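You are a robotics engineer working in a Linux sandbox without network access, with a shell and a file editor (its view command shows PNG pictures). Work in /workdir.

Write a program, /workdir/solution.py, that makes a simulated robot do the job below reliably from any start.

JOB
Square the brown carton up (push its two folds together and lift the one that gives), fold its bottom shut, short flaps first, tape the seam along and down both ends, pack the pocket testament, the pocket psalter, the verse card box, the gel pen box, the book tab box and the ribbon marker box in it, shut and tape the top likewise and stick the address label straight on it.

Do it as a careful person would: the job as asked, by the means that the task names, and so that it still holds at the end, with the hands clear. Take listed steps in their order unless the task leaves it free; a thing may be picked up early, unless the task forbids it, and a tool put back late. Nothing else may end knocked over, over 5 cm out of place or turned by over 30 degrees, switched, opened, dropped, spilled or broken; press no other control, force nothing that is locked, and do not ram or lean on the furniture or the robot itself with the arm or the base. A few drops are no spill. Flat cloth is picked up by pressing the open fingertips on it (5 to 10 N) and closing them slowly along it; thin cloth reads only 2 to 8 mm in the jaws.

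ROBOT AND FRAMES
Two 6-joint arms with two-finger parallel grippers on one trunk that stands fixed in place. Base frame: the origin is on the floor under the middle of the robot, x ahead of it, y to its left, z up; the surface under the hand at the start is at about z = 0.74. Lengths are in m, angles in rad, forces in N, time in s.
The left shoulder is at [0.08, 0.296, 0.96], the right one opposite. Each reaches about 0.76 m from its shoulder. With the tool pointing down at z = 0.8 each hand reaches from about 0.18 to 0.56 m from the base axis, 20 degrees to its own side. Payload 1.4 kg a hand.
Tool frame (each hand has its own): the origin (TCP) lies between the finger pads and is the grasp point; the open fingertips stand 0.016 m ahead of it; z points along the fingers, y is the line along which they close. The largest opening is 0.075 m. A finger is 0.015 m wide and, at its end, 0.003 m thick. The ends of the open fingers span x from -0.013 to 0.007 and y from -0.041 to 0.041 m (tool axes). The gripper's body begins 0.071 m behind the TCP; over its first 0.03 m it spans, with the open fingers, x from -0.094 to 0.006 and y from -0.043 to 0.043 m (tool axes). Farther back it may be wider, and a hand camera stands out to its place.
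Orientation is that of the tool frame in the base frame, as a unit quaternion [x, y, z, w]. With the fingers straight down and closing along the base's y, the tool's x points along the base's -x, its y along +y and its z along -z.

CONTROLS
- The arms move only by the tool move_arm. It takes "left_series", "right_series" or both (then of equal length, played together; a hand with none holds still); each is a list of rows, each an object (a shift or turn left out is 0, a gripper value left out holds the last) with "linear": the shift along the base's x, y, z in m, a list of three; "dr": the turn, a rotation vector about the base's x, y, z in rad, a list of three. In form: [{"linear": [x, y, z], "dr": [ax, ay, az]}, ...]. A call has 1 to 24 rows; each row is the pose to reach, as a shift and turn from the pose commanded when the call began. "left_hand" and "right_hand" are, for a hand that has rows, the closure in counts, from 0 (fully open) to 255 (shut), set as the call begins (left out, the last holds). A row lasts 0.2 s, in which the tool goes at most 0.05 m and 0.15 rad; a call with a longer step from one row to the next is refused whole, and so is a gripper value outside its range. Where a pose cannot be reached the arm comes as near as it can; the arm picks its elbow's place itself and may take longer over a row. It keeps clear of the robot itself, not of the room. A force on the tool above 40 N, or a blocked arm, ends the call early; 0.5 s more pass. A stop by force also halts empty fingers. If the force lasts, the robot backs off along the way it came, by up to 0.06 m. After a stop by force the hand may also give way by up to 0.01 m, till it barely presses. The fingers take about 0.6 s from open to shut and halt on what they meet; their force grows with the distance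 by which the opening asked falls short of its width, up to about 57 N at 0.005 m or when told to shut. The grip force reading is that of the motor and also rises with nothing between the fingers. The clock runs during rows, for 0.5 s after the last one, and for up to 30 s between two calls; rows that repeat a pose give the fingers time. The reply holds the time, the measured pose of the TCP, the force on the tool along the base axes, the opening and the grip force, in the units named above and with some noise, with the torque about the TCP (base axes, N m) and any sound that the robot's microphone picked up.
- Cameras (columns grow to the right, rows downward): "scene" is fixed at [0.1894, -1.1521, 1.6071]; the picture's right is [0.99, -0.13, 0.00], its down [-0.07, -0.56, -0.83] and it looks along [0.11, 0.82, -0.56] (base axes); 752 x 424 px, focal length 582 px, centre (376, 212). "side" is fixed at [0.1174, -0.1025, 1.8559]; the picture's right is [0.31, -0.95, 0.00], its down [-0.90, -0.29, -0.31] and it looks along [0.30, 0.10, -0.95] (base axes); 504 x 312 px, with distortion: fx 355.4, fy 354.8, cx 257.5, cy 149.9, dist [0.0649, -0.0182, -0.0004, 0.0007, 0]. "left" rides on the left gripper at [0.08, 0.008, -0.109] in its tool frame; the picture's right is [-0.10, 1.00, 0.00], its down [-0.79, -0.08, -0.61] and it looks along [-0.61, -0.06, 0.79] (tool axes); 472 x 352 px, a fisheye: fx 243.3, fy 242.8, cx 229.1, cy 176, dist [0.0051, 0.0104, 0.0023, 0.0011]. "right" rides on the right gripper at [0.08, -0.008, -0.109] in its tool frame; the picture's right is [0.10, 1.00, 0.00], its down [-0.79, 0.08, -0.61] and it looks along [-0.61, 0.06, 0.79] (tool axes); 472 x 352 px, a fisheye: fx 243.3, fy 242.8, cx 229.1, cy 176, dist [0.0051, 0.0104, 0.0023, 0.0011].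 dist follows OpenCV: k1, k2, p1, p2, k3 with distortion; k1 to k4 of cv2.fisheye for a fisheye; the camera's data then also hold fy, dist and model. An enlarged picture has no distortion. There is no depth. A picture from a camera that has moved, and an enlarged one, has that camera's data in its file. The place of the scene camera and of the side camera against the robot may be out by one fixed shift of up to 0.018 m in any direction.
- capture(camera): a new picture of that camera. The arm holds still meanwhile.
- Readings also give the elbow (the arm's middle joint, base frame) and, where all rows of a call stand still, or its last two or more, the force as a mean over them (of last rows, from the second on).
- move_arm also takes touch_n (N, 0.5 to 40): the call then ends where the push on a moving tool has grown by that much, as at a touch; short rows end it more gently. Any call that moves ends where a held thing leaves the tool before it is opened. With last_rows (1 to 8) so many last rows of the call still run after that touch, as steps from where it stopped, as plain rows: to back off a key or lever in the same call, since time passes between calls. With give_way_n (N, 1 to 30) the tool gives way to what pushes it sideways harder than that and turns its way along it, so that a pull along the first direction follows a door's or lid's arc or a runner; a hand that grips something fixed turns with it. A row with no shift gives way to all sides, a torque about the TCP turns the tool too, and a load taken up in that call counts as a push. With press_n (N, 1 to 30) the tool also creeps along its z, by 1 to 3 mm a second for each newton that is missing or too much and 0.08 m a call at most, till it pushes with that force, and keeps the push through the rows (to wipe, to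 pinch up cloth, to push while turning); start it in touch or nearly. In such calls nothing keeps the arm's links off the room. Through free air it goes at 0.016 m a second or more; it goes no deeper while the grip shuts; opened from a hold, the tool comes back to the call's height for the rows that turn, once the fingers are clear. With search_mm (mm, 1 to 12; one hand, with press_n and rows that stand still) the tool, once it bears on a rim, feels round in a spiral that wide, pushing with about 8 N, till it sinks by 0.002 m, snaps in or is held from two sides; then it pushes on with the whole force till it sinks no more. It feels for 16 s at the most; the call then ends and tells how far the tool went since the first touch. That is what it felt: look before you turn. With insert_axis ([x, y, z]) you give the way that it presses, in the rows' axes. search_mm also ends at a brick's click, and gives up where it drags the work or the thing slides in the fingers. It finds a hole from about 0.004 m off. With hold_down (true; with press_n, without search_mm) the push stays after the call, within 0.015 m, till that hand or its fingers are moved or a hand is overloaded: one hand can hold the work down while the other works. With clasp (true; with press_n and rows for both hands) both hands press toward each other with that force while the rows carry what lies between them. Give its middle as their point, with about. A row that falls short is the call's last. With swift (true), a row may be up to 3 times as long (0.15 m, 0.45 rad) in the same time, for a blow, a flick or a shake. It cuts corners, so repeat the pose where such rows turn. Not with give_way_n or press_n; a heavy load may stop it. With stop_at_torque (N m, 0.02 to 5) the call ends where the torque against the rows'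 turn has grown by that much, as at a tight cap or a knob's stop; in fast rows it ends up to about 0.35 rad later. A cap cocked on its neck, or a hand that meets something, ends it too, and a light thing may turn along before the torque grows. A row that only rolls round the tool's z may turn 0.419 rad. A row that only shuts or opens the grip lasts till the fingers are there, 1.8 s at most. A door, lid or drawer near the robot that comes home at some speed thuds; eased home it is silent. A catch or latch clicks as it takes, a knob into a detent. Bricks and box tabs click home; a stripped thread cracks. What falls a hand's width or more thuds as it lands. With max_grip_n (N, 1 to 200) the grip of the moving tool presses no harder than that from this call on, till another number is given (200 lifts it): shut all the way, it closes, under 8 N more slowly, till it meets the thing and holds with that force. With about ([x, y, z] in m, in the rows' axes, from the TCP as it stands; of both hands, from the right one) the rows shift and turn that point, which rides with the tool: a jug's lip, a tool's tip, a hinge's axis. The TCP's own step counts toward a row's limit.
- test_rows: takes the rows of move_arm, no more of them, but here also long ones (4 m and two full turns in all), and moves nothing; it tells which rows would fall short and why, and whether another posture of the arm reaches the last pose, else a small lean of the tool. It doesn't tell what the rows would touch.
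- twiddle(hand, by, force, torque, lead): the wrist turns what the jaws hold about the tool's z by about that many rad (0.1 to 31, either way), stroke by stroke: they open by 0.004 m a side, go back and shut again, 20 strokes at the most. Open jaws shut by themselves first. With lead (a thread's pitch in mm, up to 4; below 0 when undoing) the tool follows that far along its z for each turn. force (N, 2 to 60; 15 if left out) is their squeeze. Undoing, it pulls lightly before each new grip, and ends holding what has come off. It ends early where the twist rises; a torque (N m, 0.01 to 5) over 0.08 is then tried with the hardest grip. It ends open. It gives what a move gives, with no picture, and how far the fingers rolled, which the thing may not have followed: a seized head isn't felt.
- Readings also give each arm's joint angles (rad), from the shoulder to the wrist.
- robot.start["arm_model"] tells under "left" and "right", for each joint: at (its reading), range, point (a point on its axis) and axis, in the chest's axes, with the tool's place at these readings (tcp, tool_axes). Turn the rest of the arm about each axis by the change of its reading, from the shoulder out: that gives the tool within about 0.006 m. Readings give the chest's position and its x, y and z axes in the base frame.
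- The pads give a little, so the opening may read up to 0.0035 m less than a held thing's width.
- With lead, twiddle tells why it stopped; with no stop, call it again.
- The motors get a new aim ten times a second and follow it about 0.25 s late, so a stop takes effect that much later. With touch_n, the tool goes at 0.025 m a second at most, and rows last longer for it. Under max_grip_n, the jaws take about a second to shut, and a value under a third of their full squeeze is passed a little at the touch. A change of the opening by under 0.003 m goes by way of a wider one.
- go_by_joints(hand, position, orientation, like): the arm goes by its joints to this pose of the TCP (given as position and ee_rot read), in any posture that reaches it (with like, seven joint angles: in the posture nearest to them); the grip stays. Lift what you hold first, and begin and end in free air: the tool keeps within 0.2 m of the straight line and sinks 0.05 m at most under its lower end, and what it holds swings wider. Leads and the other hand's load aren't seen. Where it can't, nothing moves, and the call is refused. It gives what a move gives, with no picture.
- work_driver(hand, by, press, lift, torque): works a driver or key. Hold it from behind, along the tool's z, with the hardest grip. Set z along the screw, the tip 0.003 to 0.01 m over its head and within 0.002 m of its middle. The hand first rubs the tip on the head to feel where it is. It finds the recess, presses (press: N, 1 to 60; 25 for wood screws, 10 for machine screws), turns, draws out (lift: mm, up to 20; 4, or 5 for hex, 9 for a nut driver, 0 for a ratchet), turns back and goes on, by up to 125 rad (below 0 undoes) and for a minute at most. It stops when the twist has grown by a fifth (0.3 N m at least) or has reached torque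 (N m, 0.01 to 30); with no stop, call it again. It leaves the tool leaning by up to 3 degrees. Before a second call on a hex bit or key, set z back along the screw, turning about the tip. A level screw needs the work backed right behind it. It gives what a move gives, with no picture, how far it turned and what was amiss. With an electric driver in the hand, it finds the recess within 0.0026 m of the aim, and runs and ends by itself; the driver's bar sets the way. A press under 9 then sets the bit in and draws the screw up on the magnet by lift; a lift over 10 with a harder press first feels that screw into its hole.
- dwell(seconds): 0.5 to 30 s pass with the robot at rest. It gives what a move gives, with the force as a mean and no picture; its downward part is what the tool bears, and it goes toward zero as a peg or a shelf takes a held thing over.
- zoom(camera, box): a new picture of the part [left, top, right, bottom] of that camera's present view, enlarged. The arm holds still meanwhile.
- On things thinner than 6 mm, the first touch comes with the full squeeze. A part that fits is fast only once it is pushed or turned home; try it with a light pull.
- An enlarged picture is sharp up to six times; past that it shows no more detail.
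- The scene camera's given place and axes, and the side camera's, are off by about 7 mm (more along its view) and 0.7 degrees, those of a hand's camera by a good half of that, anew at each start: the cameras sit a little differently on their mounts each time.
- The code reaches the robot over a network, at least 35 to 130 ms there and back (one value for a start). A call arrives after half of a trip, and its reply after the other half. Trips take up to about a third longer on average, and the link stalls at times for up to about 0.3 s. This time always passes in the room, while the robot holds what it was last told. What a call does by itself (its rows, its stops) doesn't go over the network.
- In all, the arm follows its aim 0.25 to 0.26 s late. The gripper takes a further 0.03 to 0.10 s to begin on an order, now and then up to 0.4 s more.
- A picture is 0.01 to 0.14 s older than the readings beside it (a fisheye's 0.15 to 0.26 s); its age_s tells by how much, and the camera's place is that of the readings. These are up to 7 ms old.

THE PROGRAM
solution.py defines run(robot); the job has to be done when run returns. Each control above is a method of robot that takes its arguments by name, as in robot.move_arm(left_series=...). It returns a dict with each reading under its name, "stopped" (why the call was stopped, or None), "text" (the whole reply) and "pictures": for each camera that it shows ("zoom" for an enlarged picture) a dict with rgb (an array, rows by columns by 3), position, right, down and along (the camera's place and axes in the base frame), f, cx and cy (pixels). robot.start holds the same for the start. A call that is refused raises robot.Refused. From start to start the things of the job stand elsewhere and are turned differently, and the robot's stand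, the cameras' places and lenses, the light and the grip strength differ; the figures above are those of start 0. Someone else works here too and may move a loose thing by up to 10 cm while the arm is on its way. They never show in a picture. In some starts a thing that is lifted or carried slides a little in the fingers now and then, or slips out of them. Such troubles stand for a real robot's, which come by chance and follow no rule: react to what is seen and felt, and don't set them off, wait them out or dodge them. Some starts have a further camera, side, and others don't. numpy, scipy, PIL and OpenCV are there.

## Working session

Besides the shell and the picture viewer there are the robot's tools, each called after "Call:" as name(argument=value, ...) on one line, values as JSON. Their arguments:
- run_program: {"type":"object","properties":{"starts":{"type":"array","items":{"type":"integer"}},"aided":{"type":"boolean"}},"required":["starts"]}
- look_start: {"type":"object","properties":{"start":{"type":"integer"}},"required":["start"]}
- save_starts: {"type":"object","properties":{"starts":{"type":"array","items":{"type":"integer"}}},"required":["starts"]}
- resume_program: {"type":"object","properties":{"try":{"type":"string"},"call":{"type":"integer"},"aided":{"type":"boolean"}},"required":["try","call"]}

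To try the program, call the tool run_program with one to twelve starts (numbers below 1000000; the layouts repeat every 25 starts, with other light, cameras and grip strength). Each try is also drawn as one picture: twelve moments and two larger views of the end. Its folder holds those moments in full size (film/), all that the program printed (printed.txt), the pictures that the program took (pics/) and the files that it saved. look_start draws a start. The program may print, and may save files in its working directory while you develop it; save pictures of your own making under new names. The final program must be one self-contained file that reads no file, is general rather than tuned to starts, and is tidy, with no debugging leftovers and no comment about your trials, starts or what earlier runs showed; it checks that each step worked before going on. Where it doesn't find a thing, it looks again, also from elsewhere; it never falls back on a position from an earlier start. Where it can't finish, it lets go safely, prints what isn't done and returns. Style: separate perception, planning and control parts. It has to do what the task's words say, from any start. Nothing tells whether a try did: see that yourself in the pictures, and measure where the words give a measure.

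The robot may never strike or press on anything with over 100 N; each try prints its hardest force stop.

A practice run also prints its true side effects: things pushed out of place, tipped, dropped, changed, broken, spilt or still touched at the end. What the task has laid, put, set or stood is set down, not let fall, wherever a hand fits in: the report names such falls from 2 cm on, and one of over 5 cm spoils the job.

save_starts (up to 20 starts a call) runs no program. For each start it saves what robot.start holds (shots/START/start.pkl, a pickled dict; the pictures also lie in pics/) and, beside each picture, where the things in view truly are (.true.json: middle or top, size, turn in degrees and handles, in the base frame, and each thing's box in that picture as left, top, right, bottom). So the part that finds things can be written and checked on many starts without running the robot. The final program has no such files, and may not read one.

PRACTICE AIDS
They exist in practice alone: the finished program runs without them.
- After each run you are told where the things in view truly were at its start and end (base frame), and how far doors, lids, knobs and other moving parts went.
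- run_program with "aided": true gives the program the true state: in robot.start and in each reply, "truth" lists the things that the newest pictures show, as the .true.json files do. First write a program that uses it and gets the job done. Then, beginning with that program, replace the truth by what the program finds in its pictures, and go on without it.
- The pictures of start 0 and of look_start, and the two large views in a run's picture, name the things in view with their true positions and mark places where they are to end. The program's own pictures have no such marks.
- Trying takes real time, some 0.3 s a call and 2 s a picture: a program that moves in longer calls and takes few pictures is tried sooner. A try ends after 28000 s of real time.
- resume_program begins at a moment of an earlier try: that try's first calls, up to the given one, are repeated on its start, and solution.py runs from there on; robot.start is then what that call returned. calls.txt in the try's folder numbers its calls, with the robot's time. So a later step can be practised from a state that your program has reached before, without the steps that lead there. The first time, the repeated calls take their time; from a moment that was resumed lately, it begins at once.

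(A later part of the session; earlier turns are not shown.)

Call:
run_program(starts=[533,534,535,536,537,538,539,540,541,542,543,544])

```text
start 533: the program ran to its end; ended at 1619 s after 757 calls; force stops 0; side effects: none; picture: runs/108_start533/film.png
truly, at the start (base frame, m): pocket testament middle [0.216, 0.15, 0.752], turned 24.0 degrees; brown carton inside top [0.342, 0.016, 0.818], turned -101.0 degrees; pocket psalter middle [0.214, 0.289, 0.749], turned 116.0 degrees; verse card box middle [0.366, 0.183, 0.752], turned -115.0 degrees; gel pen box middle [0.45, 0.288, 0.751], turned 112.0 degrees; book tab box middle [0.309, 0.285, 0.75], turned 5.0 degrees; ribbon marker box middle [0.578, 0.187, 0.75], turned 78.0 degrees; address label middle [0.405, -0.535, 0.815], turned -84.0 degrees; brown carton front bottom flap middle [0.299, 0.024, 0.742], turned to 0.0 degrees (shut 90.0, open 0.0); brown carton back bottom flap middle [0.269, -0.123, 0.751], turned to 0.0 degrees (shut 90.0, open 0.0); brown carton left bottom flap middle [0.31, 0.058, 0.748], turned to 0.0 degrees (shut 90.0, open 0.0); brown carton back wall middle [0.357, -0.14, 0.751], turned to 178.0 degrees (shut 90.0, open 0.0); brown carton left wall middle [0.393, 0.041, 0.748], turned to 2.0 degrees (shut 90.0, open 0.0); brown carton front top flap middle [0.473, -0.011, 0.742], turned to 0.0 degrees (shut 90.0, open 0.0); brown carton back top flap middle [0.444, -0.158, 0.751], turned to 0.0 degrees (shut 90.0, open 0.0); brown carton left top flap middle [0.476, 0.024, 0.748], turned to 0.0 degrees (shut 90.0, open 0.0)
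truly, at the end (base frame, m): brown carton middle [0.482, -0.025, 0.792], turned -91.0 degrees; pocket testament middle [0.37, -0.082, 0.759], turned 3.0 degrees; brown carton inside top [0.405, -0.024, 0.748], turned -91.0 degrees; pocket psalter middle [0.373, -0.086, 0.804], turned 0.0 degrees; verse card box middle [0.37, -0.082, 0.783], turned -180.0 degrees; gel pen box middle [0.439, -0.053, 0.758], turned -1.0 degrees; book tab box middle [0.436, -0.091, 0.799], turned 0.0 degrees; ribbon marker box middle [0.438, -0.078, 0.779], turned -1.0 degrees; address label middle [0.363, -0.036, 0.845], turned -1.0 degrees; brown carton right top flap middle [0.402, -0.101, 0.839], turned to 90.0 degrees (shut 90.0, open 0.0); brown carton back top flap middle [0.366, -0.03, 0.843], turned to 90.3 degrees (shut 90.0, open 0.0); brown carton left top flap middle [0.407, 0.046, 0.839], turned to 90.0 degrees (shut 90.0, open 0.0); brown carton right wall middle [0.403, -0.139, 0.792], turned to 87.6 degrees (shut 90.0, open 0.0); brown carton back wall middle [0.328, -0.03, 0.792], turned to 92.4 degrees (shut 90.0, open 0.0); brown carton front top flap middle [0.443, -0.025, 0.843], turned to 90.2 degrees (shut 90.0, open 0.0); brown carton left wall middle [0.406, 0.084, 0.792], turned to 87.6 degrees (shut 90.0, open 0.0)
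truly, parts that move: brown carton front bottom flap turns from 90 (shut) to 0 (open) degrees: 0 at the start, -0.6 to 90.4 on the way, 90 at the end; brown carton back bottom flap turns from 90 (shut) to 0 (open) degrees: 0 at the start, -0.6 to 90.4 on the way, 90 at the end; brown carton left bottom flap turns from 90 (shut) to 0 (open) degrees: 0 at the start, 0 to 150.5 on the way, 89.7 at the end; brown carton back wall turns from 90 (shut) to 0 (open) degrees: 178 at the start, 45 to 178 on the way, 92.4 at the end; brown carton left wall turns from 90 (shut) to 0 (open) degrees: 2 at the start, 2 to 135.1 on the way, 87.6 at the end; brown carton front top flap turns from 90 (shut) to 0 (open) degrees: 0 at the start, -2.5 to 90.3 on the way, 90.2 at the end; brown carton back top flap turns from 90 (shut) to 0 (open) degrees: 0 at the start, 0 to 90.8 on the way, 90.3 at the end; brown carton left top flap turns from 90 (shut) to 0 (open) degrees: 0 at the start, 0 to 150.9 on the way, 90 at the end
pack the goods: the fingers feel 0 mm, not 44 mm
pack the goods: stopped in row 1 (left hand): the held thing left the tool; the commanded pose is now the measured one
The carton is packed, taped and labelled.

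start 534: the program ran to its end; ended at 1646 s after 730 calls; force stops 0; side effects: none; picture: runs/108_start534/film.png
truly, at the start (base frame, m): brown carton middle [0.437, -0.03, 0.742], turned -90.0 degrees; pocket testament middle [0.347, 0.155, 0.752], turned -87.0 degrees; brown carton inside top [0.392, -0.03, 0.818], turned -90.0 degrees; pocket psalter middle [0.396, 0.263, 0.749], turned -89.0 degrees; verse card box middle [0.469, 0.155, 0.752], turned -92.0 degrees; gel pen box middle [0.616, 0.302, 0.751], turned 99.0 degrees; book tab box middle [0.522, 0.223, 0.75], turned 103.0 degrees; ribbon marker box middle [0.612, 0.196, 0.75], turned 160.0 degrees; address label middle [0.385, -0.525, 0.815], turned -90.0 degrees; brown carton back bottom flap middle [0.348, -0.18, 0.751], turned to 0.0 degrees (shut 90.0, open 0.0); brown carton right bottom flap middle [0.352, -0.215, 0.744], turned to -0.0 degrees (shut 90.0, open 0.0); brown carton front bottom flap middle [0.348, -0.03, 0.742], turned to 0.0 degrees (shut 90.0, open 0.0); brown carton back wall middle [0.437, -0.18, 0.751], turned to 178.0 degrees (shut 90.0, open 0.0); brown carton left bottom flap middle [0.352, 0.005, 0.748], turned to 0.0 degrees (shut 90.0, open 0.0); brown carton right wall middle [0.437, -0.215, 0.744], turned to 2.0 degrees (shut 90.0, open 0.0); brown carton left wall middle [0.437, 0.005, 0.748], turned to 2.0 degrees (shut 90.0, open 0.0)
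truly, at the end (base frame, m): brown carton middle [0.499, -0.041, 0.792], turned -94.0 degrees; pocket testament middle [0.387, -0.09, 0.759], turned 178.0 degrees; brown carton inside top [0.422, -0.035, 0.748], turned -94.0 degrees; pocket psalter middle [0.385, -0.097, 0.78], turned 176.0 degrees; verse card box middle [0.386, -0.092, 0.801], turned 177.0 degrees; gel pen box middle [0.453, -0.077, 0.758], turned -2.0 degrees; book tab box middle [0.45, -0.106, 0.799], turned -3.0 degrees; ribbon marker box middle [0.453, -0.09, 0.779], turned -2.0 degrees; address label middle [0.382, -0.031, 0.845], turned -4.0 degrees; brown carton right top flap middle [0.415, -0.112, 0.839], turned to 90.0 degrees (shut 90.0, open 0.0); brown carton back top flap middle [0.383, -0.039, 0.843], turned to 90.3 degrees (shut 90.0, open 0.0); brown carton left top flap middle [0.428, 0.035, 0.838], turned to 91.4 degrees (shut 90.0, open 0.0); brown carton right wall middle [0.414, -0.15, 0.792], turned to 87.5 degrees (shut 90.0, open 0.0); brown carton back wall middle [0.345, -0.037, 0.792], turned to 92.5 degrees (shut 90.0, open 0.0); brown carton left wall middle [0.429, 0.073, 0.792], turned to 87.5 degrees (shut 90.0, open 0.0); brown carton front top flap middle [0.46, -0.038, 0.843], turned to 90.2 degrees (shut 90.0, open 0.0)
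truly, parts that move: brown carton back bottom flap turns from 90 (shut) to 0 (open) degrees: 0 at the start, 0 to 90.4 on the way, 90 at the end; brown carton right bottom flap turns from 90 (shut) to 0 (open) degrees: -0 at the start, -0 to 155 on the way, 89.7 at the end; brown carton front bottom flap turns from 90 (shut) to 0 (open) degrees: 0 at the start, 0 to 90.4 on the way, 90 at the end; brown carton back wall turns from 90 (shut) to 0 (open) degrees: 178 at the start, 45 to 178 on the way, 92.5 at the end; brown carton left bottom flap turns from 90 (shut) to 0 (open) degrees: 0 at the start, 0 to 152.5 on the way, 89.7 at the end; brown carton right wall turns from 90 (shut) to 0 (open) degrees: 2 at the start, 2 to 135.1 on the way, 87.5 at the end; brown carton left wall turns from 90 (shut) to 0 (open) degrees: 2 at the start, 2 to 109.4 on the way, 87.5 at the end; brown carton back top flap turns from 90 (shut) to 0 (open) degrees: 0 at the start, 0 to 90.8 on the way, 90.3 at the end
pack the goods: the gel pen box is not to be seen in the carton
pack the goods: stopped in row 1 (left hand): the held thing left the tool; the commanded pose is now the measured one
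The carton is packed, taped and labelled.

start 535: the program ran to its end; ended at 1577 s after 727 calls; force stops 0; side effects: none; picture: runs/108_start535/film.png
truly, at the start (base frame, m): brown carton middle [0.387, -0.009, 0.742], turned -100.0 degrees; pocket testament middle [0.304, 0.186, 0.752], turned -78.0 degrees; brown carton inside top [0.343, -0.001, 0.818], turned -100.0 degrees; pocket psalter middle [0.255, 0.299, 0.749], turned 80.0 degrees; verse card box middle [0.423, 0.167, 0.752], turned -91.0 degrees; gel pen box middle [0.547, 0.259, 0.751], turned -179.0 degrees; book tab box middle [0.431, 0.303, 0.75], turned -149.0 degrees; ribbon marker box middle [0.648, 0.311, 0.75], turned -68.0 degrees; address label middle [0.446, -0.493, 0.815], turned -92.0 degrees; brown carton front bottom flap middle [0.3, 0.006, 0.742], turned to 0.0 degrees (shut 90.0, open 0.0); brown carton left bottom flap middle [0.309, 0.04, 0.748], turned to 0.0 degrees (shut 90.0, open 0.0); brown carton back bottom flap middle [0.274, -0.142, 0.751], turned to 0.0 degrees (shut 90.0, open 0.0); brown carton left wall middle [0.393, 0.026, 0.748], turned to 2.0 degrees (shut 90.0, open 0.0); brown carton back wall middle [0.362, -0.157, 0.751], turned to 178.0 degrees (shut 90.0, open 0.0); brown carton right bottom flap middle [0.272, -0.177, 0.744], turned to -0.0 degrees (shut 90.0, open 0.0); brown carton right wall middle [0.356, -0.192, 0.744], turned to 2.0 degrees (shut 90.0, open 0.0)
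truly, at the end (base frame, m): brown carton middle [0.489, -0.015, 0.792], turned -86.0 degrees; pocket testament middle [0.387, -0.083, 0.801], turned -174.0 degrees; brown carton inside top [0.413, -0.02, 0.748], turned -86.0 degrees; pocket psalter middle [0.387, -0.085, 0.756], turned 5.0 degrees; verse card box middle [0.387, -0.086, 0.777], turned -176.0 degrees; gel pen box middle [0.448, -0.051, 0.758], turned -174.0 degrees; book tab box middle [0.451, -0.08, 0.799], turned -176.0 degrees; ribbon marker box middle [0.45, -0.077, 0.779], turned -175.0 degrees; address label middle [0.374, -0.024, 0.845], turned 4.0 degrees; brown carton right top flap middle [0.417, -0.095, 0.839], turned to 90.0 degrees (shut 90.0, open 0.0); brown carton left top flap middle [0.408, 0.052, 0.839], turned to 90.0 degrees (shut 90.0, open 0.0); brown carton back top flap middle [0.374, -0.026, 0.843], turned to 90.3 degrees (shut 90.0, open 0.0); brown carton right wall middle [0.421, -0.133, 0.792], turned to 88.7 degrees (shut 90.0, open 0.0); brown carton left wall middle [0.405, 0.09, 0.792], turned to 88.7 degrees (shut 90.0, open 0.0); brown carton back wall middle [0.336, -0.029, 0.792], turned to 91.3 degrees (shut 90.0, open 0.0); brown carton front top flap middle [0.451, -0.018, 0.843], turned to 90.2 degrees (shut 90.0, open 0.0)
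truly, parts that move: brown carton front bottom flap turns from 90 (shut) to 0 (open) degrees: 0 at the start, 0 to 90.4 on the way, 90 at the end; brown carton left bottom flap turns from 90 (shut) to 0 (open) degrees: 0 at the start, 0 to 148.1 on the way, 89.7 at the end; brown carton back bottom flap turns from 90 (shut) to 0 (open) degrees: 0 at the start, 0 to 90.4 on the way, 90 at the end; brown carton left wall turns from 90 (shut) to 0 (open) degrees: 2 at the start, 2 to 112.6 on the way, 88.7 at the end; brown carton back wall turns from 90 (shut) to 0 (open) degrees: 178 at the start, 45 to 178 on the way, 91.3 at the end; brown carton right bottom flap turns from 90 (shut) to 0 (open) degrees: -0 at the start, -0 to 152.6 on the way, 89.7 at the end; brown carton right wall turns from 90 (shut) to 0 (open) degrees: 2 at the start, 2 to 135.1 on the way, 88.7 at the end; brown carton back top flap turns from 90 (shut) to 0 (open) degrees: 0 at the start, 0 to 91.2 on the way, 90.3 at the end
pack the goods: there is no way to bring the pocket testament within reach
pack the goods: there is no way to bring the pocket testament within reach
The carton is packed, taped and labelled.

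start 536: the program ran to its end; ended at 1611 s after 729 calls; force stops 0; side effects: none; picture: runs/108_start536/film.png
truly, at the start (base frame, m): brown carton middle [0.487, 0.12, 0.742], turned -90.0 degrees; pocket testament middle [0.4, 0.324, 0.752], turned 95.0 degrees; brown carton inside top [0.442, 0.12, 0.818], turned -90.0 degrees; pocket psalter middle [0.359, 0.419, 0.749], turned -61.0 degrees; verse card box middle [0.519, 0.305, 0.752], turned -92.0 degrees; gel pen box middle [0.66, 0.439, 0.751], turned 104.0 degrees; book tab box middle [0.534, 0.433, 0.75], turned -29.0 degrees; ribbon marker box middle [0.699, 0.314, 0.75], turned -58.0 degrees; address label middle [0.435, -0.375, 0.815], turned -90.0 degrees; brown carton back bottom flap middle [0.398, -0.03, 0.751], turned to 0.0 degrees (shut 90.0, open 0.0); brown carton right bottom flap middle [0.402, -0.065, 0.744], turned to -0.0 degrees (shut 90.0, open 0.0); brown carton front bottom flap middle [0.398, 0.12, 0.742], turned to 0.0 degrees (shut 90.0, open 0.0); brown carton left bottom flap middle [0.402, 0.155, 0.748], turned to 0.0 degrees (shut 90.0, open 0.0); brown carton back wall middle [0.487, -0.03, 0.751], turned to 178.0 degrees (shut 90.0, open 0.0); brown carton right wall middle [0.487, -0.065, 0.744], turned to 2.0 degrees (shut 90.0, open 0.0); brown carton left wall middle [0.487, 0.155, 0.748], turned to 2.0 degrees (shut 90.0, open 0.0)
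truly, at the end (base frame, m): brown carton middle [0.532, 0.025, 0.792], turned -90.0 degrees; pocket testament middle [0.426, -0.038, 0.759], turned 1.0 degrees; brown carton inside top [0.455, 0.025, 0.748], turned -90.0 degrees; pocket psalter middle [0.426, -0.04, 0.78], turned -180.0 degrees; verse card box middle [0.425, -0.038, 0.801], turned -179.0 degrees; gel pen box middle [0.484, -0.015, 0.758], turned 2.0 degrees; book tab box middle [0.492, -0.036, 0.799], turned -178.0 degrees; ribbon marker box middle [0.494, -0.029, 0.779], turned -178.0 degrees; address label middle [0.416, 0.025, 0.845], turned 1.0 degrees; brown carton right top flap middle [0.453, -0.052, 0.839], turned to 90.0 degrees (shut 90.0, open 0.0); brown carton back top flap middle [0.416, 0.018, 0.843], turned to 90.3 degrees (shut 90.0, open 0.0); brown carton left top flap middle [0.456, 0.095, 0.839], turned to 90.6 degrees (shut 90.0, open 0.0); brown carton right wall middle [0.455, -0.09, 0.792], turned to 87.5 degrees (shut 90.0, open 0.0); brown carton back wall middle [0.378, 0.018, 0.792], turned to 92.5 degrees (shut 90.0, open 0.0); brown carton front top flap middle [0.493, 0.025, 0.843], turned to 90.0 degrees (shut 90.0, open 0.0); brown carton left wall middle [0.455, 0.133, 0.792], turned to 87.5 degrees (shut 90.0, open 0.0)
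truly, parts that move: brown carton back bottom flap turns from 90 (shut) to 0 (open) degrees: 0 at the start, 0 to 90.4 on the way, 90 at the end; brown carton right bottom flap turns from 90 (shut) to 0 (open) degrees: -0 at the start, -0 to 155.5 on the way, 89.7 at the end; brown carton front bottom flap turns from 90 (shut) to 0 (open) degrees: 0 at the start, 0 to 90.5 on the way, 90 at the end; brown carton left bottom flap turns from 90 (shut) to 0 (open) degrees: 0 at the start, 0 to 156.4 on the way, 89.7 at the end; brown carton back wall turns from 90 (shut) to 0 (open) degrees: 178 at the start, 45 to 178 on the way, 92.5 at the end; brown carton right wall turns from 90 (shut) to 0 (open) degrees: 2 at the start, 2 to 135 on the way, 87.5 at the end; brown carton left wall turns from 90 (shut) to 0 (open) degrees: 2 at the start, 2 to 116.9 on the way, 87.5 at the end; brown carton left top flap turns from 90 (shut) to 0 (open) degrees: 0 at the start, 0 to 153.1 on the way, 90.6 at the end
right hand out of reach, approached as far as the arm can: row 19 (row 19: the arm would meet the other arm; short by 0.008 m and 0.017 rad)
tape the top: no tape is seen on: left end
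The carton is packed, taped and labelled.

start 537: the program ran to its end; ended at 1515 s after 691 calls; force stops 0; side effects: none; picture: runs/108_start537/film.png
truly, at the start (base frame, m): brown carton middle [0.389, 0.088, 0.742], turned -77.0 degrees; pocket testament middle [0.319, 0.254, 0.752], turned -84.0 degrees; brown carton inside top [0.345, 0.078, 0.818], turned -77.0 degrees; pocket psalter middle [0.335, 0.352, 0.749], turned -117.0 degrees; verse card box middle [0.432, 0.259, 0.752], turned -90.0 degrees; gel pen box middle [0.565, 0.36, 0.751], turned -9.0 degrees; book tab box middle [0.471, 0.387, 0.75], turned 179.0 degrees; ribbon marker box middle [0.659, 0.241, 0.75], turned -103.0 degrees; address label middle [0.388, -0.429, 0.815], turned -101.0 degrees; brown carton front bottom flap middle [0.302, 0.068, 0.742], turned to 0.0 degrees (shut 90.0, open 0.0); brown carton left bottom flap middle [0.298, 0.103, 0.748], turned to 0.0 degrees (shut 90.0, open 0.0); brown carton back bottom flap middle [0.336, -0.078, 0.751], turned to 0.0 degrees (shut 90.0, open 0.0); brown carton left wall middle [0.381, 0.122, 0.748], turned to 2.0 degrees (shut 90.0, open 0.0); brown carton right bottom flap middle [0.347, -0.111, 0.744], turned to -0.0 degrees (shut 90.0, open 0.0); brown carton back wall middle [0.422, -0.058, 0.751], turned to 178.0 degrees (shut 90.0, open 0.0); brown carton left top flap middle [0.463, 0.141, 0.748], turned to 0.0 degrees (shut 90.0, open 0.0)
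truly, at the end (base frame, m): brown carton middle [0.479, 0.016, 0.792], turned -85.0 degrees; pocket testament middle [0.373, -0.045, 0.759], turned -175.0 degrees; brown carton inside top [0.402, 0.01, 0.748], turned -85.0 degrees; pocket psalter middle [0.376, -0.057, 0.78], turned -176.0 degrees; verse card box middle [0.375, -0.054, 0.801], turned -175.0 degrees; gel pen box middle [0.441, -0.018, 0.758], turned -175.0 degrees; book tab box middle [0.44, -0.055, 0.799], turned 5.0 degrees; ribbon marker box middle [0.441, -0.044, 0.779], turned -174.0 degrees; address label middle [0.361, 0.005, 0.845], turned 5.0 degrees; brown carton right top flap middle [0.408, -0.064, 0.839], turned to 90.0 degrees (shut 90.0, open 0.0); brown carton left top flap middle [0.396, 0.083, 0.839], turned to 90.6 degrees (shut 90.0, open 0.0); brown carton back top flap middle [0.364, 0.006, 0.843], turned to 90.3 degrees (shut 90.0, open 0.0); brown carton right wall middle [0.411, -0.102, 0.792], turned to 89.8 degrees (shut 90.0, open 0.0); brown carton left wall middle [0.393, 0.121, 0.792], turned to 89.8 degrees (shut 90.0, open 0.0); brown carton back wall middle [0.326, 0.003, 0.792], turned to 90.2 degrees (shut 90.0, open 0.0); brown carton front top flap middle [0.441, 0.013, 0.843], turned to 90.1 degrees (shut 90.0, open 0.0)
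truly, parts that move: brown carton front bottom flap turns from 90 (shut) to 0 (open) degrees: 0 at the start, 0 to 91 on the way, 90 at the end; brown carton left bottom flap turns from 90 (shut) to 0 (open) degrees: 0 at the start, 0 to 151.8 on the way, 89.7 at the end; brown carton back bottom flap turns from 90 (shut) to 0 (open) degrees: 0 at the start, 0 to 90.9 on the way, 90 at the end; brown carton left wall turns from 90 (shut) to 0 (open) degrees: 2 at the start, 2 to 114.5 on the way, 89.8 at the end; brown carton right bottom flap turns from 90 (shut) to 0 (open) degrees: -0 at the start, -0 to 154.4 on the way, 89.7 at the end; brown carton back wall turns from 90 (shut) to 0 (open) degrees: 178 at the start, 45 to 178 on the way, 90.2 at the end; brown carton left top flap turns from 90 (shut) to 0 (open) degrees: 0 at the start, 0 to 153.1 on the way, 90.6 at the end; brown carton front top flap turns from 90 (shut) to 0 (open) degrees: 0 at the start, -2.2 to 90.4 on the way, 90.1 at the end
The carton is packed, taped and labelled.

start 538: the program ran to its end; ended at 1035 s after 458 calls; force stops 0; side effects: none; picture: runs/108_start538/film.png
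truly, at the start (base frame, m): brown carton middle [0.395, 0.111, 0.742], turned -94.0 degrees; pocket testament middle [0.243, 0.28, 0.752], turned 162.0 degrees; brown carton inside top [0.351, 0.114, 0.818], turned -94.0 degrees; pocket psalter middle [0.279, 0.417, 0.749], turned -129.0 degrees; verse card box middle [0.39, 0.291, 0.752], turned 17.0 degrees; gel pen box middle [0.496, 0.354, 0.751], turned 11.0 degrees; book tab box middle [0.392, 0.405, 0.75], turned 89.0 degrees; ribbon marker box middle [0.623, 0.419, 0.75], turned 168.0 degrees; address label middle [0.324, -0.387, 0.815], turned -92.0 degrees; brown carton back bottom flap middle [0.298, -0.033, 0.751], turned to 0.0 degrees (shut 90.0, open 0.0); brown carton right bottom flap middle [0.299, -0.068, 0.744], turned to -0.0 degrees (shut 90.0, open 0.0); brown carton front bottom flap middle [0.307, 0.117, 0.742], turned to 0.0 degrees (shut 90.0, open 0.0); brown carton back wall middle [0.386, -0.038, 0.751], turned to 178.0 degrees (shut 90.0, open 0.0); brown carton left bottom flap middle [0.313, 0.151, 0.748], turned to 0.0 degrees (shut 90.0, open 0.0); brown carton right wall middle [0.384, -0.074, 0.744], turned to 2.0 degrees (shut 90.0, open 0.0); brown carton left wall middle [0.398, 0.146, 0.748], turned to 2.0 degrees (shut 90.0, open 0.0)
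truly, at the end (base frame, m): brown carton middle [0.494, 0.025, 0.792], turned -80.0 degrees; pocket testament middle [0.393, -0.048, 0.759], turned 12.0 degrees; brown carton inside top [0.418, 0.013, 0.748], turned -80.0 degrees; pocket psalter middle [0.278, 0.416, 0.749], turned -129.0 degrees; verse card box middle [0.39, 0.291, 0.752], turned 17.0 degrees; gel pen box middle [0.455, -0.018, 0.758], turned -170.0 degrees; book tab box middle [0.392, 0.405, 0.75], turned 89.0 degrees; ribbon marker box middle [0.623, 0.419, 0.75], turned 168.0 degrees; address label middle [0.324, -0.387, 0.815], turned -92.0 degrees; brown carton left top flap middle [0.4, 0.12, 0.877], turned to 1.1 degrees (shut 90.0, open 0.0); brown carton back top flap middle [0.344, -0.004, 0.881], turned to 1.2 degrees (shut 90.0, open 0.0); brown carton right top flap middle [0.437, -0.1, 0.877], turned to -0.0 degrees (shut 90.0, open 0.0); brown carton left wall middle [0.4, 0.121, 0.792], turned to 88.2 degrees (shut 90.0, open 0.0); brown carton right wall middle [0.437, -0.1, 0.792], turned to 88.2 degrees (shut 90.0, open 0.0); brown carton back wall middle [0.343, -0.005, 0.792], turned to 91.8 degrees (shut 90.0, open 0.0); brown carton front top flap middle [0.494, 0.025, 0.881], turned to -0.5 degrees (shut 90.0, open 0.0)
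truly, parts that move: brown carton back bottom flap turns from 90 (shut) to 0 (open) degrees: 0 at the start, 0 to 90.4 on the way, 90.1 at the end; brown carton right bottom flap turns from 90 (shut) to 0 (open) degrees: -0 at the start, -0 to 153.1 on the way, 89.9 at the end; brown carton front bottom flap turns from 90 (shut) to 0 (open) degrees: 0 at the start, 0 to 90.5 on the way, 90.2 at the end; brown carton back wall turns from 90 (shut) to 0 (open) degrees: 178 at the start, 45 to 178 on the way, 91.8 at the end; brown carton left bottom flap turns from 90 (shut) to 0 (open) degrees: 0 at the start, 0 to 152.9 on the way, 89.9 at the end; brown carton right wall turns from 90 (shut) to 0 (open) degrees: 2 at the start, 2 to 135.1 on the way, 88.2 at the end; brown carton left wall turns from 90 (shut) to 0 (open) degrees: 2 at the start, 2 to 135.1 on the way, 88.2 at the end; brown carton left top flap turns from 90 (shut) to 0 (open) degrees: 0 at the start, 0 to 2.6 on the way, 1.1 at the end
pack the goods: left hand out of reach, approached as far as the arm can: row 23 (row 23: the arm would meet the robot's body; short by 0.007 m and 0.017 rad)
pack the goods: there is no room for the hands
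pack the goods: there is no room for the hands
pack the goods: there is no room for the hands
pack the goods: there is no room for the hands
pack the goods: there is no room for the hands
pack the goods: there is no room for the hands
pack the goods: there is no room for the hands
pack the goods: there is no room for the hands
pack the goods: there is no room for the hands
Not done: pack the goods; fold the top; tape the top; put the tape gun back; lay the label on; press the label on
Not packed: pocket psalter, verse card box, book tab box, ribbon marker box

start 539: the program ran to its end; ended at 1578 s after 704 calls; force stops 0; side effects: none; picture: runs/108_start539/film.png
truly, at the start (base frame, m): brown carton middle [0.349, 0.066, 0.742], turned -89.0 degrees; pocket testament middle [0.318, 0.26, 0.752], turned -9.0 degrees; brown carton inside top [0.305, 0.065, 0.818], turned -89.0 degrees; pocket psalter middle [0.246, 0.383, 0.749], turned -146.0 degrees; verse card box middle [0.417, 0.258, 0.752], turned -95.0 degrees; gel pen box middle [0.513, 0.332, 0.751], turned 5.0 degrees; book tab box middle [0.4, 0.357, 0.75], turned 11.0 degrees; ribbon marker box middle [0.616, 0.334, 0.75], turned 20.0 degrees; address label middle [0.358, -0.441, 0.815], turned -85.0 degrees; brown carton back bottom flap middle [0.264, -0.086, 0.751], turned to 0.0 degrees (shut 90.0, open 0.0); brown carton front bottom flap middle [0.26, 0.064, 0.742], turned to 0.0 degrees (shut 90.0, open 0.0); brown carton left bottom flap middle [0.263, 0.099, 0.748], turned to 0.0 degrees (shut 90.0, open 0.0); brown carton back wall middle [0.353, -0.084, 0.751], turned to 178.0 degrees (shut 90.0, open 0.0); brown carton left wall middle [0.348, 0.101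, 0.748], turned to 2.0 degrees (shut 90.0, open 0.0); brown carton right bottom flap middle [0.269, -0.121, 0.744], turned to -0.0 degrees (shut 90.0, open 0.0); brown carton right wall middle [0.354, -0.119, 0.744], turned to 2.0 degrees (shut 90.0, open 0.0)
truly, at the end (base frame, m): brown carton middle [0.488, -0.022, 0.792], turned -87.0 degrees; pocket testament middle [0.38, -0.085, 0.759], turned 4.0 degrees; brown carton inside top [0.411, -0.025, 0.748], turned -87.0 degrees; pocket psalter middle [0.383, -0.082, 0.78], turned -176.0 degrees; verse card box middle [0.383, -0.088, 0.801], turned -176.0 degrees; gel pen box middle [0.445, -0.051, 0.758], turned 3.0 degrees; book tab box middle [0.447, -0.083, 0.799], turned 3.0 degrees; ribbon marker box middle [0.449, -0.073, 0.779], turned 3.0 degrees; address label middle [0.372, -0.031, 0.845], turned 3.0 degrees; brown carton right top flap middle [0.414, -0.1, 0.839], turned to 90.0 degrees (shut 90.0, open 0.0); brown carton left top flap middle [0.408, 0.047, 0.837], turned to 92.8 degrees (shut 90.0, open 0.0); brown carton back top flap middle [0.373, -0.029, 0.843], turned to 90.3 degrees (shut 90.0, open 0.0); brown carton left wall middle [0.406, 0.086, 0.792], turned to 89.2 degrees (shut 90.0, open 0.0); brown carton right wall middle [0.416, -0.138, 0.792], turned to 89.2 degrees (shut 90.0, open 0.0); brown carton back wall middle [0.335, -0.031, 0.792], turned to 90.8 degrees (shut 90.0, open 0.0); brown carton front top flap middle [0.45, -0.024, 0.843], turned to 90.1 degrees (shut 90.0, open 0.0)
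truly, parts that move: brown carton back bottom flap turns from 90 (shut) to 0 (open) degrees: 0 at the start, 0 to 90.6 on the way, 90 at the end; brown carton front bottom flap turns from 90 (shut) to 0 (open) degrees: 0 at the start, 0 to 90.6 on the way, 90 at the end; brown carton left bottom flap turns from 90 (shut) to 0 (open) degrees: 0 at the start, 0 to 155.6 on the way, 89.7 at the end; brown carton back wall turns from 90 (shut) to 0 (open) degrees: 178 at the start, 45 to 178 on the way, 90.8 at the end; brown carton left wall turns from 90 (shut) to 0 (open) degrees: 2 at the start, 2 to 109 on the way, 89.2 at the end; brown carton right bottom flap turns from 90 (shut) to 0 (open) degrees: -0 at the start, -0 to 149.2 on the way, 89.7 at the end; brown carton right wall turns from 90 (shut) to 0 (open) degrees: 2 at the start, 2 to 135.1 on the way, 89.2 at the end; brown carton left top flap turns from 90 (shut) to 0 (open) degrees: 0 at the start, 0 to 156.4 on the way, 92.8 at the end
The carton is packed, taped and labelled.

start 540: the program ran to its end; ended at 1700 s after 784 calls; force stops 0; side effects: none; picture: runs/108_start540/film.png
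truly, at the start (base frame, m): brown carton middle [0.37, 0.144, 0.742], turned -103.0 degrees; pocket testament middle [0.282, 0.345, 0.752], turned -15.0 degrees; brown carton inside top [0.326, 0.154, 0.818], turned -103.0 degrees; pocket psalter middle [0.308, 0.447, 0.749], turned 76.0 degrees; verse card box middle [0.415, 0.326, 0.752], turned -105.0 degrees; gel pen box middle [0.522, 0.327, 0.751], turned 174.0 degrees; book tab box middle [0.416, 0.426, 0.75], turned 57.0 degrees; ribbon marker box middle [0.622, 0.36, 0.75], turned 98.0 degrees; address label middle [0.346, -0.389, 0.815], turned -88.0 degrees; brown carton back bottom flap middle [0.249, 0.018, 0.751], turned to 0.0 degrees (shut 90.0, open 0.0); brown carton back wall middle [0.335, -0.002, 0.751], turned to 178.0 degrees (shut 90.0, open 0.0); brown carton front bottom flap middle [0.283, 0.164, 0.742], turned to 0.0 degrees (shut 90.0, open 0.0); brown carton back top flap middle [0.422, -0.022, 0.751], turned to 0.0 degrees (shut 90.0, open 0.0); brown carton left bottom flap middle [0.295, 0.198, 0.748], turned to 0.0 degrees (shut 90.0, open 0.0); brown carton left wall middle [0.378, 0.178, 0.748], turned to 2.0 degrees (shut 90.0, open 0.0); brown carton front top flap middle [0.456, 0.124, 0.742], turned to 0.0 degrees (shut 90.0, open 0.0)
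truly, at the end (base frame, m): brown carton middle [0.503, 0.043, 0.792], turned -85.0 degrees; pocket testament middle [0.401, -0.022, 0.759], turned -175.0 degrees; brown carton inside top [0.426, 0.036, 0.748], turned -85.0 degrees; pocket psalter middle [0.401, -0.026, 0.78], turned 5.0 degrees; verse card box middle [0.4, -0.024, 0.801], turned -175.0 degrees; gel pen box middle [0.465, 0.001, 0.758], turned 6.0 degrees; book tab box middle [0.465, -0.021, 0.799], turned 6.0 degrees; ribbon marker box middle [0.466, -0.014, 0.779], turned 6.0 degrees; address label middle [0.386, 0.033, 0.845], turned 5.0 degrees; brown carton right top flap middle [0.432, -0.04, 0.839], turned to 90.0 degrees (shut 90.0, open 0.0); brown carton back top flap middle [0.388, 0.027, 0.843], turned to 90.3 degrees (shut 90.0, open 0.0); brown carton left top flap middle [0.422, 0.107, 0.839], turned to 90.7 degrees (shut 90.0, open 0.0); brown carton right wall middle [0.436, -0.078, 0.792], turned to 87.8 degrees (shut 90.0, open 0.0); brown carton back wall middle [0.35, 0.024, 0.792], turned to 92.2 degrees (shut 90.0, open 0.0); brown carton left wall middle [0.417, 0.145, 0.792], turned to 87.8 degrees (shut 90.0, open 0.0); brown carton front top flap middle [0.465, 0.039, 0.843], turned to 90.1 degrees (shut 90.0, open 0.0)
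truly, parts that move: brown carton back bottom flap turns from 90 (shut) to 0 (open) degrees: 0 at the start, 0 to 90.4 on the way, 90 at the end; brown carton back wall turns from 90 (shut) to 0 (open) degrees: 178 at the start, 45 to 178 on the way, 92.2 at the end; brown carton front bottom flap turns from 90 (shut) to 0 (open) degrees: 0 at the start, 0 to 90.4 on the way, 90 at the end; brown carton back top flap turns from 90 (shut) to 0 (open) degrees: 0 at the start, 0 to 90.9 on the way, 90.3 at the end; brown carton left bottom flap turns from 90 (shut) to 0 (open) degrees: 0 at the start, 0 to 152.5 on the way, 89.7 at the end; brown carton left wall turns from 90 (shut) to 0 (open) degrees: 2 at the start, 2 to 117.1 on the way, 87.8 at the end; brown carton front top flap turns from 90 (shut) to 0 (open) degrees: 0 at the start, -3.5 to 90.4 on the way, 90.1 at the end; brown carton left top flap turns from 90 (shut) to 0 (open) degrees: 0 at the start, 0 to 153.3 on the way, 90.7 at the end
find the things: the views of the flat carton disagree
tape the bottom: stopped in row 10 (right hand): the held thing left the tool; the commanded pose is now the measured one
The carton is packed, taped and labelled.

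start 541: the program ran to its end; ended at 1600 s after 730 calls; force stops 0; side effects: none; picture: runs/108_start541/film.png
truly, at the start (base frame, m): brown carton middle [0.485, -0.019, 0.742], turned -74.0 degrees; pocket testament middle [0.394, 0.157, 0.752], turned -72.0 degrees; brown carton inside top [0.443, -0.031, 0.818], turned -74.0 degrees; pocket psalter middle [0.376, 0.296, 0.749], turned -94.0 degrees; verse card box middle [0.52, 0.205, 0.752], turned -95.0 degrees; gel pen box middle [0.694, 0.162, 0.751], turned 91.0 degrees; book tab box middle [0.487, 0.297, 0.75], turned 67.0 degrees; ribbon marker box middle [0.752, 0.254, 0.75], turned 134.0 degrees; address label middle [0.503, -0.534, 0.815], turned -90.0 degrees; brown carton left bottom flap middle [0.394, -0.008, 0.748], turned to 0.0 degrees (shut 90.0, open 0.0); brown carton front bottom flap middle [0.4, -0.043, 0.742], turned to 0.1 degrees (shut 90.0, open 0.0); brown carton left wall middle [0.476, 0.015, 0.748], turned to 2.0 degrees (shut 90.0, open 0.0); brown carton back bottom flap middle [0.441, -0.187, 0.751], turned to 0.0 degrees (shut 90.0, open 0.0); brown carton left top flap middle [0.557, 0.039, 0.748], turned to 0.0 degrees (shut 90.0, open 0.0); brown carton front top flap middle [0.571, 0.006, 0.742], turned to 0.0 degrees (shut 90.0, open 0.0); brown carton back wall middle [0.527, -0.163, 0.751], turned to 178.0 degrees (shut 90.0, open 0.0)
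truly, at the end (base frame, m): brown carton middle [0.498, -0.037, 0.792], turned -89.0 degrees; pocket testament middle [0.39, -0.097, 0.759], turned -178.0 degrees; brown carton inside top [0.421, -0.039, 0.748], turned -89.0 degrees; pocket psalter middle [0.393, -0.108, 0.78], turned -179.0 degrees; verse card box middle [0.391, -0.103, 0.801], turned -178.0 degrees; gel pen box middle [0.455, -0.076, 0.758], turned 2.0 degrees; book tab box middle [0.458, -0.106, 0.799], turned 2.0 degrees; ribbon marker box middle [0.456, -0.096, 0.779], turned 1.0 degrees; address label middle [0.381, -0.043, 0.845], turned 1.0 degrees; brown carton right top flap middle [0.422, -0.114, 0.839], turned to 90.0 degrees (shut 90.0, open 0.0); brown carton left top flap middle [0.42, 0.034, 0.839], turned to 90.9 degrees (shut 90.0, open 0.0); brown carton back top flap middle [0.382, -0.042, 0.843], turned to 90.3 degrees (shut 90.0, open 0.0); brown carton right wall middle [0.423, -0.152, 0.792], turned to 89.1 degrees (shut 90.0, open 0.0); brown carton back wall middle [0.344, -0.043, 0.792], turned to 90.9 degrees (shut 90.0, open 0.0); brown carton left wall middle [0.418, 0.072, 0.792], turned to 89.1 degrees (shut 90.0, open 0.0); brown carton front top flap middle [0.459, -0.038, 0.843], turned to 90.2 degrees (shut 90.0, open 0.0)
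truly, parts that move: brown carton left bottom flap turns from 90 (shut) to 0 (open) degrees: 0 at the start, 0 to 157.3 on the way, 90 at the end; brown carton front bottom flap turns from 90 (shut) to 0 (open) degrees: 0.1 at the start, 0.1 to 90.9 on the way, 90 at the end; brown carton left wall turns from 90 (shut) to 0 (open) degrees: 2 at the start, 2 to 135 on the way, 89.1 at the end; brown carton back bottom flap turns from 90 (shut) to 0 (open) degrees: 0 at the start, 0 to 90.8 on the way, 90 at the end; brown carton left top flap turns from 90 (shut) to 0 (open) degrees: 0 at the start, 0 to 153.5 on the way, 90.9 at the end; brown carton front top flap turns from 90 (shut) to 0 (open) degrees: 0 at the start, -4.6 to 90.4 on the way, 90.2 at the end; brown carton back wall turns from 90 (shut) to 0 (open) degrees: 178 at the start, 45 to 178 on the way, 90.9 at the end; brown carton back top flap turns from 90 (shut) to 0 (open) degrees: -0.1 at the start, -0.1 to 91.2 on the way, 90.3 at the end
square the carton: stopped in row 24 (right hand): the arm was blocked; the commanded pose is now the measured one
pack the goods: the gel pen box is no longer where it was
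The carton is packed, taped and labelled.

start 542: the program ran to its end; ended at 1733 s after 772 calls; force stops 0; side effects: none; picture: runs/108_start542/film.png
truly, at the start (base frame, m): pocket testament middle [0.274, 0.306, 0.752], turned 89.0 degrees; brown carton inside top [0.294, 0.119, 0.818], turned -114.0 degrees; pocket psalter middle [0.213, 0.407, 0.749], turned -82.0 degrees; verse card box middle [0.637, 0.426, 0.752], turned -176.0 degrees; gel pen box middle [0.445, 0.325, 0.751], turned -90.0 degrees; book tab box middle [0.373, 0.423, 0.75], turned -113.0 degrees; ribbon marker box middle [0.523, 0.42, 0.75], turned 150.0 degrees; address label middle [0.414, -0.385, 0.815], turned -97.0 degrees; brown carton back wall middle [0.273, -0.036, 0.751], turned to 178.0 degrees (shut 90.0, open 0.0); brown carton back bottom flap middle [0.192, 0.0, 0.751], turned to 0.0 degrees (shut 90.0, open 0.0); brown carton front bottom flap middle [0.253, 0.137, 0.742], turned to 0.0 degrees (shut 90.0, open 0.0); brown carton left wall middle [0.349, 0.132, 0.748], turned to 2.0 degrees (shut 90.0, open 0.0); brown carton left bottom flap middle [0.271, 0.167, 0.748], turned to 0.0 degrees (shut 90.0, open 0.0); brown carton back top flap middle [0.354, -0.073, 0.751], turned to 0.0 degrees (shut 90.0, open 0.0); brown carton front top flap middle [0.415, 0.064, 0.742], turned to 0.0 degrees (shut 90.0, open 0.0); brown carton left top flap middle [0.426, 0.098, 0.748], turned to 0.0 degrees (shut 90.0, open 0.0)
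truly, at the end (base frame, m): brown carton middle [0.461, 0.037, 0.792], turned -90.0 degrees; pocket testament middle [0.353, -0.018, 0.759], turned 0.0 degrees; brown carton inside top [0.385, 0.036, 0.748], turned -90.0 degrees; pocket psalter middle [0.354, -0.021, 0.78], turned 180.0 degrees; verse card box middle [0.348, -0.027, 0.801], turned 1.0 degrees; gel pen box middle [0.417, 0.004, 0.758], turned -179.0 degrees; book tab box middle [0.415, -0.022, 0.799], turned -180.0 degrees; ribbon marker box middle [0.418, -0.015, 0.779], turned 0.0 degrees; address label middle [0.422, 0.046, 0.845], turned -1.0 degrees; brown carton right top flap middle [0.384, -0.04, 0.839], turned to 89.8 degrees (shut 90.0, open 0.0); brown carton back top flap middle [0.346, 0.03, 0.843], turned to 90.1 degrees (shut 90.0, open 0.0); brown carton left top flap middle [0.386, 0.107, 0.839], turned to 90.7 degrees (shut 90.0, open 0.0); brown carton right wall middle [0.385, -0.079, 0.792], turned to 87.7 degrees (shut 90.0, open 0.0); brown carton front top flap middle [0.423, 0.036, 0.843], turned to 90.1 degrees (shut 90.0, open 0.0); brown carton back wall middle [0.308, 0.03, 0.792], turned to 92.3 degrees (shut 90.0, open 0.0); brown carton left wall middle [0.384, 0.145, 0.792], turned to 87.7 degrees (shut 90.0, open 0.0)
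truly, parts that move: brown carton back wall turns from 90 (shut) to 0 (open) degrees: 178 at the start, 45 to 178 on the way, 92.3 at the end; brown carton back bottom flap turns from 90 (shut) to 0 (open) degrees: 0 at the start, -1.5 to 90.4 on the way, 90 at the end; brown carton front bottom flap turns from 90 (shut) to 0 (open) degrees: 0 at the start, -1.5 to 90.4 on the way, 90 at the end; brown carton left wall turns from 90 (shut) to 0 (open) degrees: 2 at the start, 2 to 135.1 on the way, 87.7 at the end; brown carton left bottom flap turns from 90 (shut) to 0 (open) degrees: 0 at the start, 0 to 152.4 on the way, 89.7 at the end; brown carton back top flap turns from 90 (shut) to 0 (open) degrees: 0 at the start, 0 to 90.8 on the way, 90.1 at the end; brown carton front top flap turns from 90 (shut) to 0 (open) degrees: 0 at the start, -2 to 90.4 on the way, 90.1 at the end; brown carton left top flap turns from 90 (shut) to 0 (open) degrees: 0 at the start, 0 to 153.3 on the way, 90.7 at the end
tape the bottom: stopped in row 18 (right hand): the held thing left the tool; the commanded pose is now the measured one
The carton is packed, taped and labelled.

start 543: the program ran to its end; ended at 1565 s after 706 calls; force stops 0; side effects: none; picture: runs/108_start543/film.png
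truly, at the start (base frame, m): brown carton middle [0.41, -0.04, 0.742], turned -73.0 degrees; pocket testament middle [0.405, 0.142, 0.752], turned -77.0 degrees; brown carton inside top [0.367, -0.053, 0.818], turned -73.0 degrees; pocket psalter middle [0.405, 0.254, 0.749], turned -41.0 degrees; verse card box middle [0.57, 0.083, 0.752], turned -150.0 degrees; gel pen box middle [0.637, 0.238, 0.751], turned -179.0 degrees; book tab box middle [0.508, 0.233, 0.75], turned -161.0 degrees; ribbon marker box middle [0.756, 0.249, 0.75], turned 159.0 degrees; address label middle [0.438, -0.534, 0.815], turned -85.0 degrees; brown carton left bottom flap middle [0.318, -0.031, 0.748], turned to 0.0 degrees (shut 90.0, open 0.0); brown carton front bottom flap middle [0.325, -0.065, 0.742], turned to 0.0 degrees (shut 90.0, open 0.0); brown carton left wall middle [0.4, -0.006, 0.748], turned to 2.0 degrees (shut 90.0, open 0.0); brown carton back bottom flap middle [0.368, -0.209, 0.751], turned to 0.0 degrees (shut 90.0, open 0.0); brown carton back wall middle [0.453, -0.183, 0.751], turned to 178.0 degrees (shut 90.0, open 0.0); brown carton left top flap middle [0.481, 0.018, 0.748], turned to 0.0 degrees (shut 90.0, open 0.0); brown carton front top flap middle [0.495, -0.014, 0.742], turned to 0.0 degrees (shut 90.0, open 0.0)
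truly, at the end (base frame, m): brown carton middle [0.504, -0.049, 0.792], turned -92.0 degrees; pocket testament middle [0.394, -0.106, 0.759], turned 180.0 degrees; brown carton inside top [0.427, -0.047, 0.748], turned -92.0 degrees; pocket psalter middle [0.396, -0.108, 0.78], turned 180.0 degrees; verse card box middle [0.397, -0.105, 0.801], turned 179.0 degrees; gel pen box middle [0.463, -0.079, 0.758], turned 180.0 degrees; book tab box middle [0.463, -0.117, 0.799], turned 179.0 degrees; ribbon marker box middle [0.46, -0.102, 0.779], turned -1.0 degrees; address label middle [0.387, -0.047, 0.845], turned -1.0 degrees; brown carton right top flap middle [0.424, -0.123, 0.839], turned to 90.0 degrees (shut 90.0, open 0.0); brown carton left top flap middle [0.43, 0.024, 0.839], turned to 90.0 degrees (shut 90.0, open 0.0); brown carton back top flap middle [0.388, -0.051, 0.843], turned to 90.3 degrees (shut 90.0, open 0.0); brown carton right wall middle [0.424, -0.162, 0.792], turned to 87.8 degrees (shut 90.0, open 0.0); brown carton left wall middle [0.43, 0.062, 0.792], turned to 87.8 degrees (shut 90.0, open 0.0); brown carton back wall middle [0.35, -0.05, 0.792], turned to 92.2 degrees (shut 90.0, open 0.0); brown carton front top flap middle [0.466, -0.048, 0.843], turned to 90.1 degrees (shut 90.0, open 0.0)
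truly, parts that move: brown carton left bottom flap turns from 90 (shut) to 0 (open) degrees: 0 at the start, 0 to 151.4 on the way, 89.7 at the end; brown carton front bottom flap turns from 90 (shut) to 0 (open) degrees: 0 at the start, 0 to 90.4 on the way, 90 at the end; brown carton left wall turns from 90 (shut) to 0 (open) degrees: 2 at the start, 2 to 135.1 on the way, 87.8 at the end; brown carton back bottom flap turns from 90 (shut) to 0 (open) degrees: 0 at the start, 0 to 90.4 on the way, 90 at the end; brown carton back wall turns from 90 (shut) to 0 (open) degrees: 178 at the start, 45 to 178 on the way, 92.2 at the end; brown carton left top flap turns from 90 (shut) to 0 (open) degrees: 0 at the start, 0 to 151.4 on the way, 90 at the end; brown carton front top flap turns from 90 (shut) to 0 (open) degrees: 0 at the start, -2.7 to 90.4 on the way, 90.1 at the end; brown carton back top flap turns from 90 (shut) to 0 (open) degrees: 0 at the start, 0 to 90.9 on the way, 90.3 at the end
The carton is packed, taped and labelled.

start 544: the program ran to its end; ended at 1824 s after 819 calls; force stops 5, the hardest at 47 N; side effects: none; picture: runs/108_start544/film.png
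truly, at the start (base frame, m): brown carton middle [0.435, 0.059, 0.742], turned -77.0 degrees; pocket testament middle [0.356, 0.24, 0.752], turned 100.0 degrees; brown carton inside top [0.392, 0.048, 0.818], turned -77.0 degrees; pocket psalter middle [0.333, 0.333, 0.749], turned -100.0 degrees; verse card box middle [0.489, 0.28, 0.752], turned -94.0 degrees; gel pen box middle [0.583, 0.328, 0.751], turned 171.0 degrees; book tab box middle [0.461, 0.359, 0.75], turned -78.0 degrees; ribbon marker box middle [0.722, 0.296, 0.75], turned 50.0 degrees; address label middle [0.403, -0.443, 0.815], turned -83.0 degrees; brown carton front bottom flap middle [0.349, 0.038, 0.742], turned to 0.0 degrees (shut 90.0, open 0.0); brown carton left bottom flap middle [0.344, 0.073, 0.748], turned to 0.0 degrees (shut 90.0, open 0.0); brown carton back bottom flap middle [0.383, -0.108, 0.751], turned to 0.0 degrees (shut 90.0, open 0.0); brown carton right bottom flap middle [0.395, -0.141, 0.744], turned to -0.0 degrees (shut 90.0, open 0.0); brown carton left wall middle [0.427, 0.093, 0.748], turned to 2.0 degrees (shut 90.0, open 0.0); brown carton back wall middle [0.47, -0.087, 0.751], turned to 178.0 degrees (shut 90.0, open 0.0); brown carton left top flap middle [0.51, 0.112, 0.748], turned to 0.0 degrees (shut 90.0, open 0.0)
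truly, at the end (base frame, m): brown carton middle [0.504, -0.018, 0.792], turned -96.0 degrees; pocket testament middle [0.385, -0.071, 0.759], turned -4.0 degrees; brown carton inside top [0.428, -0.01, 0.748], turned -96.0 degrees; pocket psalter middle [0.389, -0.067, 0.78], turned 175.0 degrees; verse card box middle [0.389, -0.069, 0.801], turned 175.0 degrees; gel pen box middle [0.451, -0.051, 0.758], turned -5.0 degrees; book tab box middle [0.456, -0.078, 0.779], turned 175.0 degrees; ribbon marker box middle [0.454, -0.073, 0.799], turned -5.0 degrees; address label middle [0.388, -0.005, 0.845], turned -6.0 degrees; brown carton right top flap middle [0.419, -0.085, 0.839], turned to 90.0 degrees (shut 90.0, open 0.0); brown carton back top flap middle [0.389, -0.01, 0.843], turned to 90.3 degrees (shut 90.0, open 0.0); brown carton left top flap middle [0.437, 0.061, 0.839], turned to 90.0 degrees (shut 90.0, open 0.0); brown carton right wall middle [0.415, -0.123, 0.792], turned to 88.1 degrees (shut 90.0, open 0.0); brown carton back wall middle [0.351, -0.006, 0.792], turned to 91.9 degrees (shut 90.0, open 0.0); brown carton front top flap middle [0.466, -0.014, 0.843], turned to 90.0 degrees (shut 90.0, open 0.0); brown carton left wall middle [0.439, 0.099, 0.792], turned to 88.1 degrees (shut 90.0, open 0.0)
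truly, parts that move: brown carton front bottom flap turns from 90 (shut) to 0 (open) degrees: 0 at the start, 0 to 90.4 on the way, 90 at the end; brown carton left bottom flap turns from 90 (shut) to 0 (open) degrees: 0 at the start, 0 to 153.6 on the way, 89.7 at the end; brown carton back bottom flap turns from 90 (shut) to 0 (open) degrees: 0 at the start, 0 to 90.4 on the way, 90 at the end; brown carton right bottom flap turns from 90 (shut) to 0 (open) degrees: -0 at the start, -0 to 155.2 on the way, 89.7 at the end; brown carton left wall turns from 90 (shut) to 0 (open) degrees: 2 at the start, 2 to 110.7 on the way, 88.1 at the end; brown carton back wall turns from 90 (shut) to 0 (open) degrees: 178 at the start, 45 to 178 on the way, 91.9 at the end; brown carton left top flap turns from 90 (shut) to 0 (open) degrees: 0 at the start, -0.2 to 150.4 on the way, 90 at the end; brown carton front top flap turns from 90 (shut) to 0 (open) degrees: 0 at the start, -2.6 to 90.3 on the way, 90 at the end
pack the goods: the fingers feel 12 mm, not 36 mm
pack the goods: stopped in row 5 (left hand): the force on the tool passed its limit at 42 N (the readings are from after the stop); the commanded pose is now the measured one
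pack the goods: stopped in row 5 (left hand): the force on the tool passed its limit at 41 N (the readings are from after the stop); the commanded pose is now the measured one
pack the goods: stopped in row 5 (left hand): the force on the tool passed its limit at 40 N (the readings are from after the stop); the commanded pose is now the measured one
pack the goods: stopped in row 5 (left hand): the force on the tool passed its limit at 47 N (the readings are from after the stop); the commanded pose is now the measured one
pack the goods: stopped in row 1 (left hand): the force on the tool passed its limit at 42 N (the readings are from after the stop); the commanded pose is now the measured one
pack the goods: the fingers feel 10 mm, not 36 mm
The carton is packed, taped and labelled.
```

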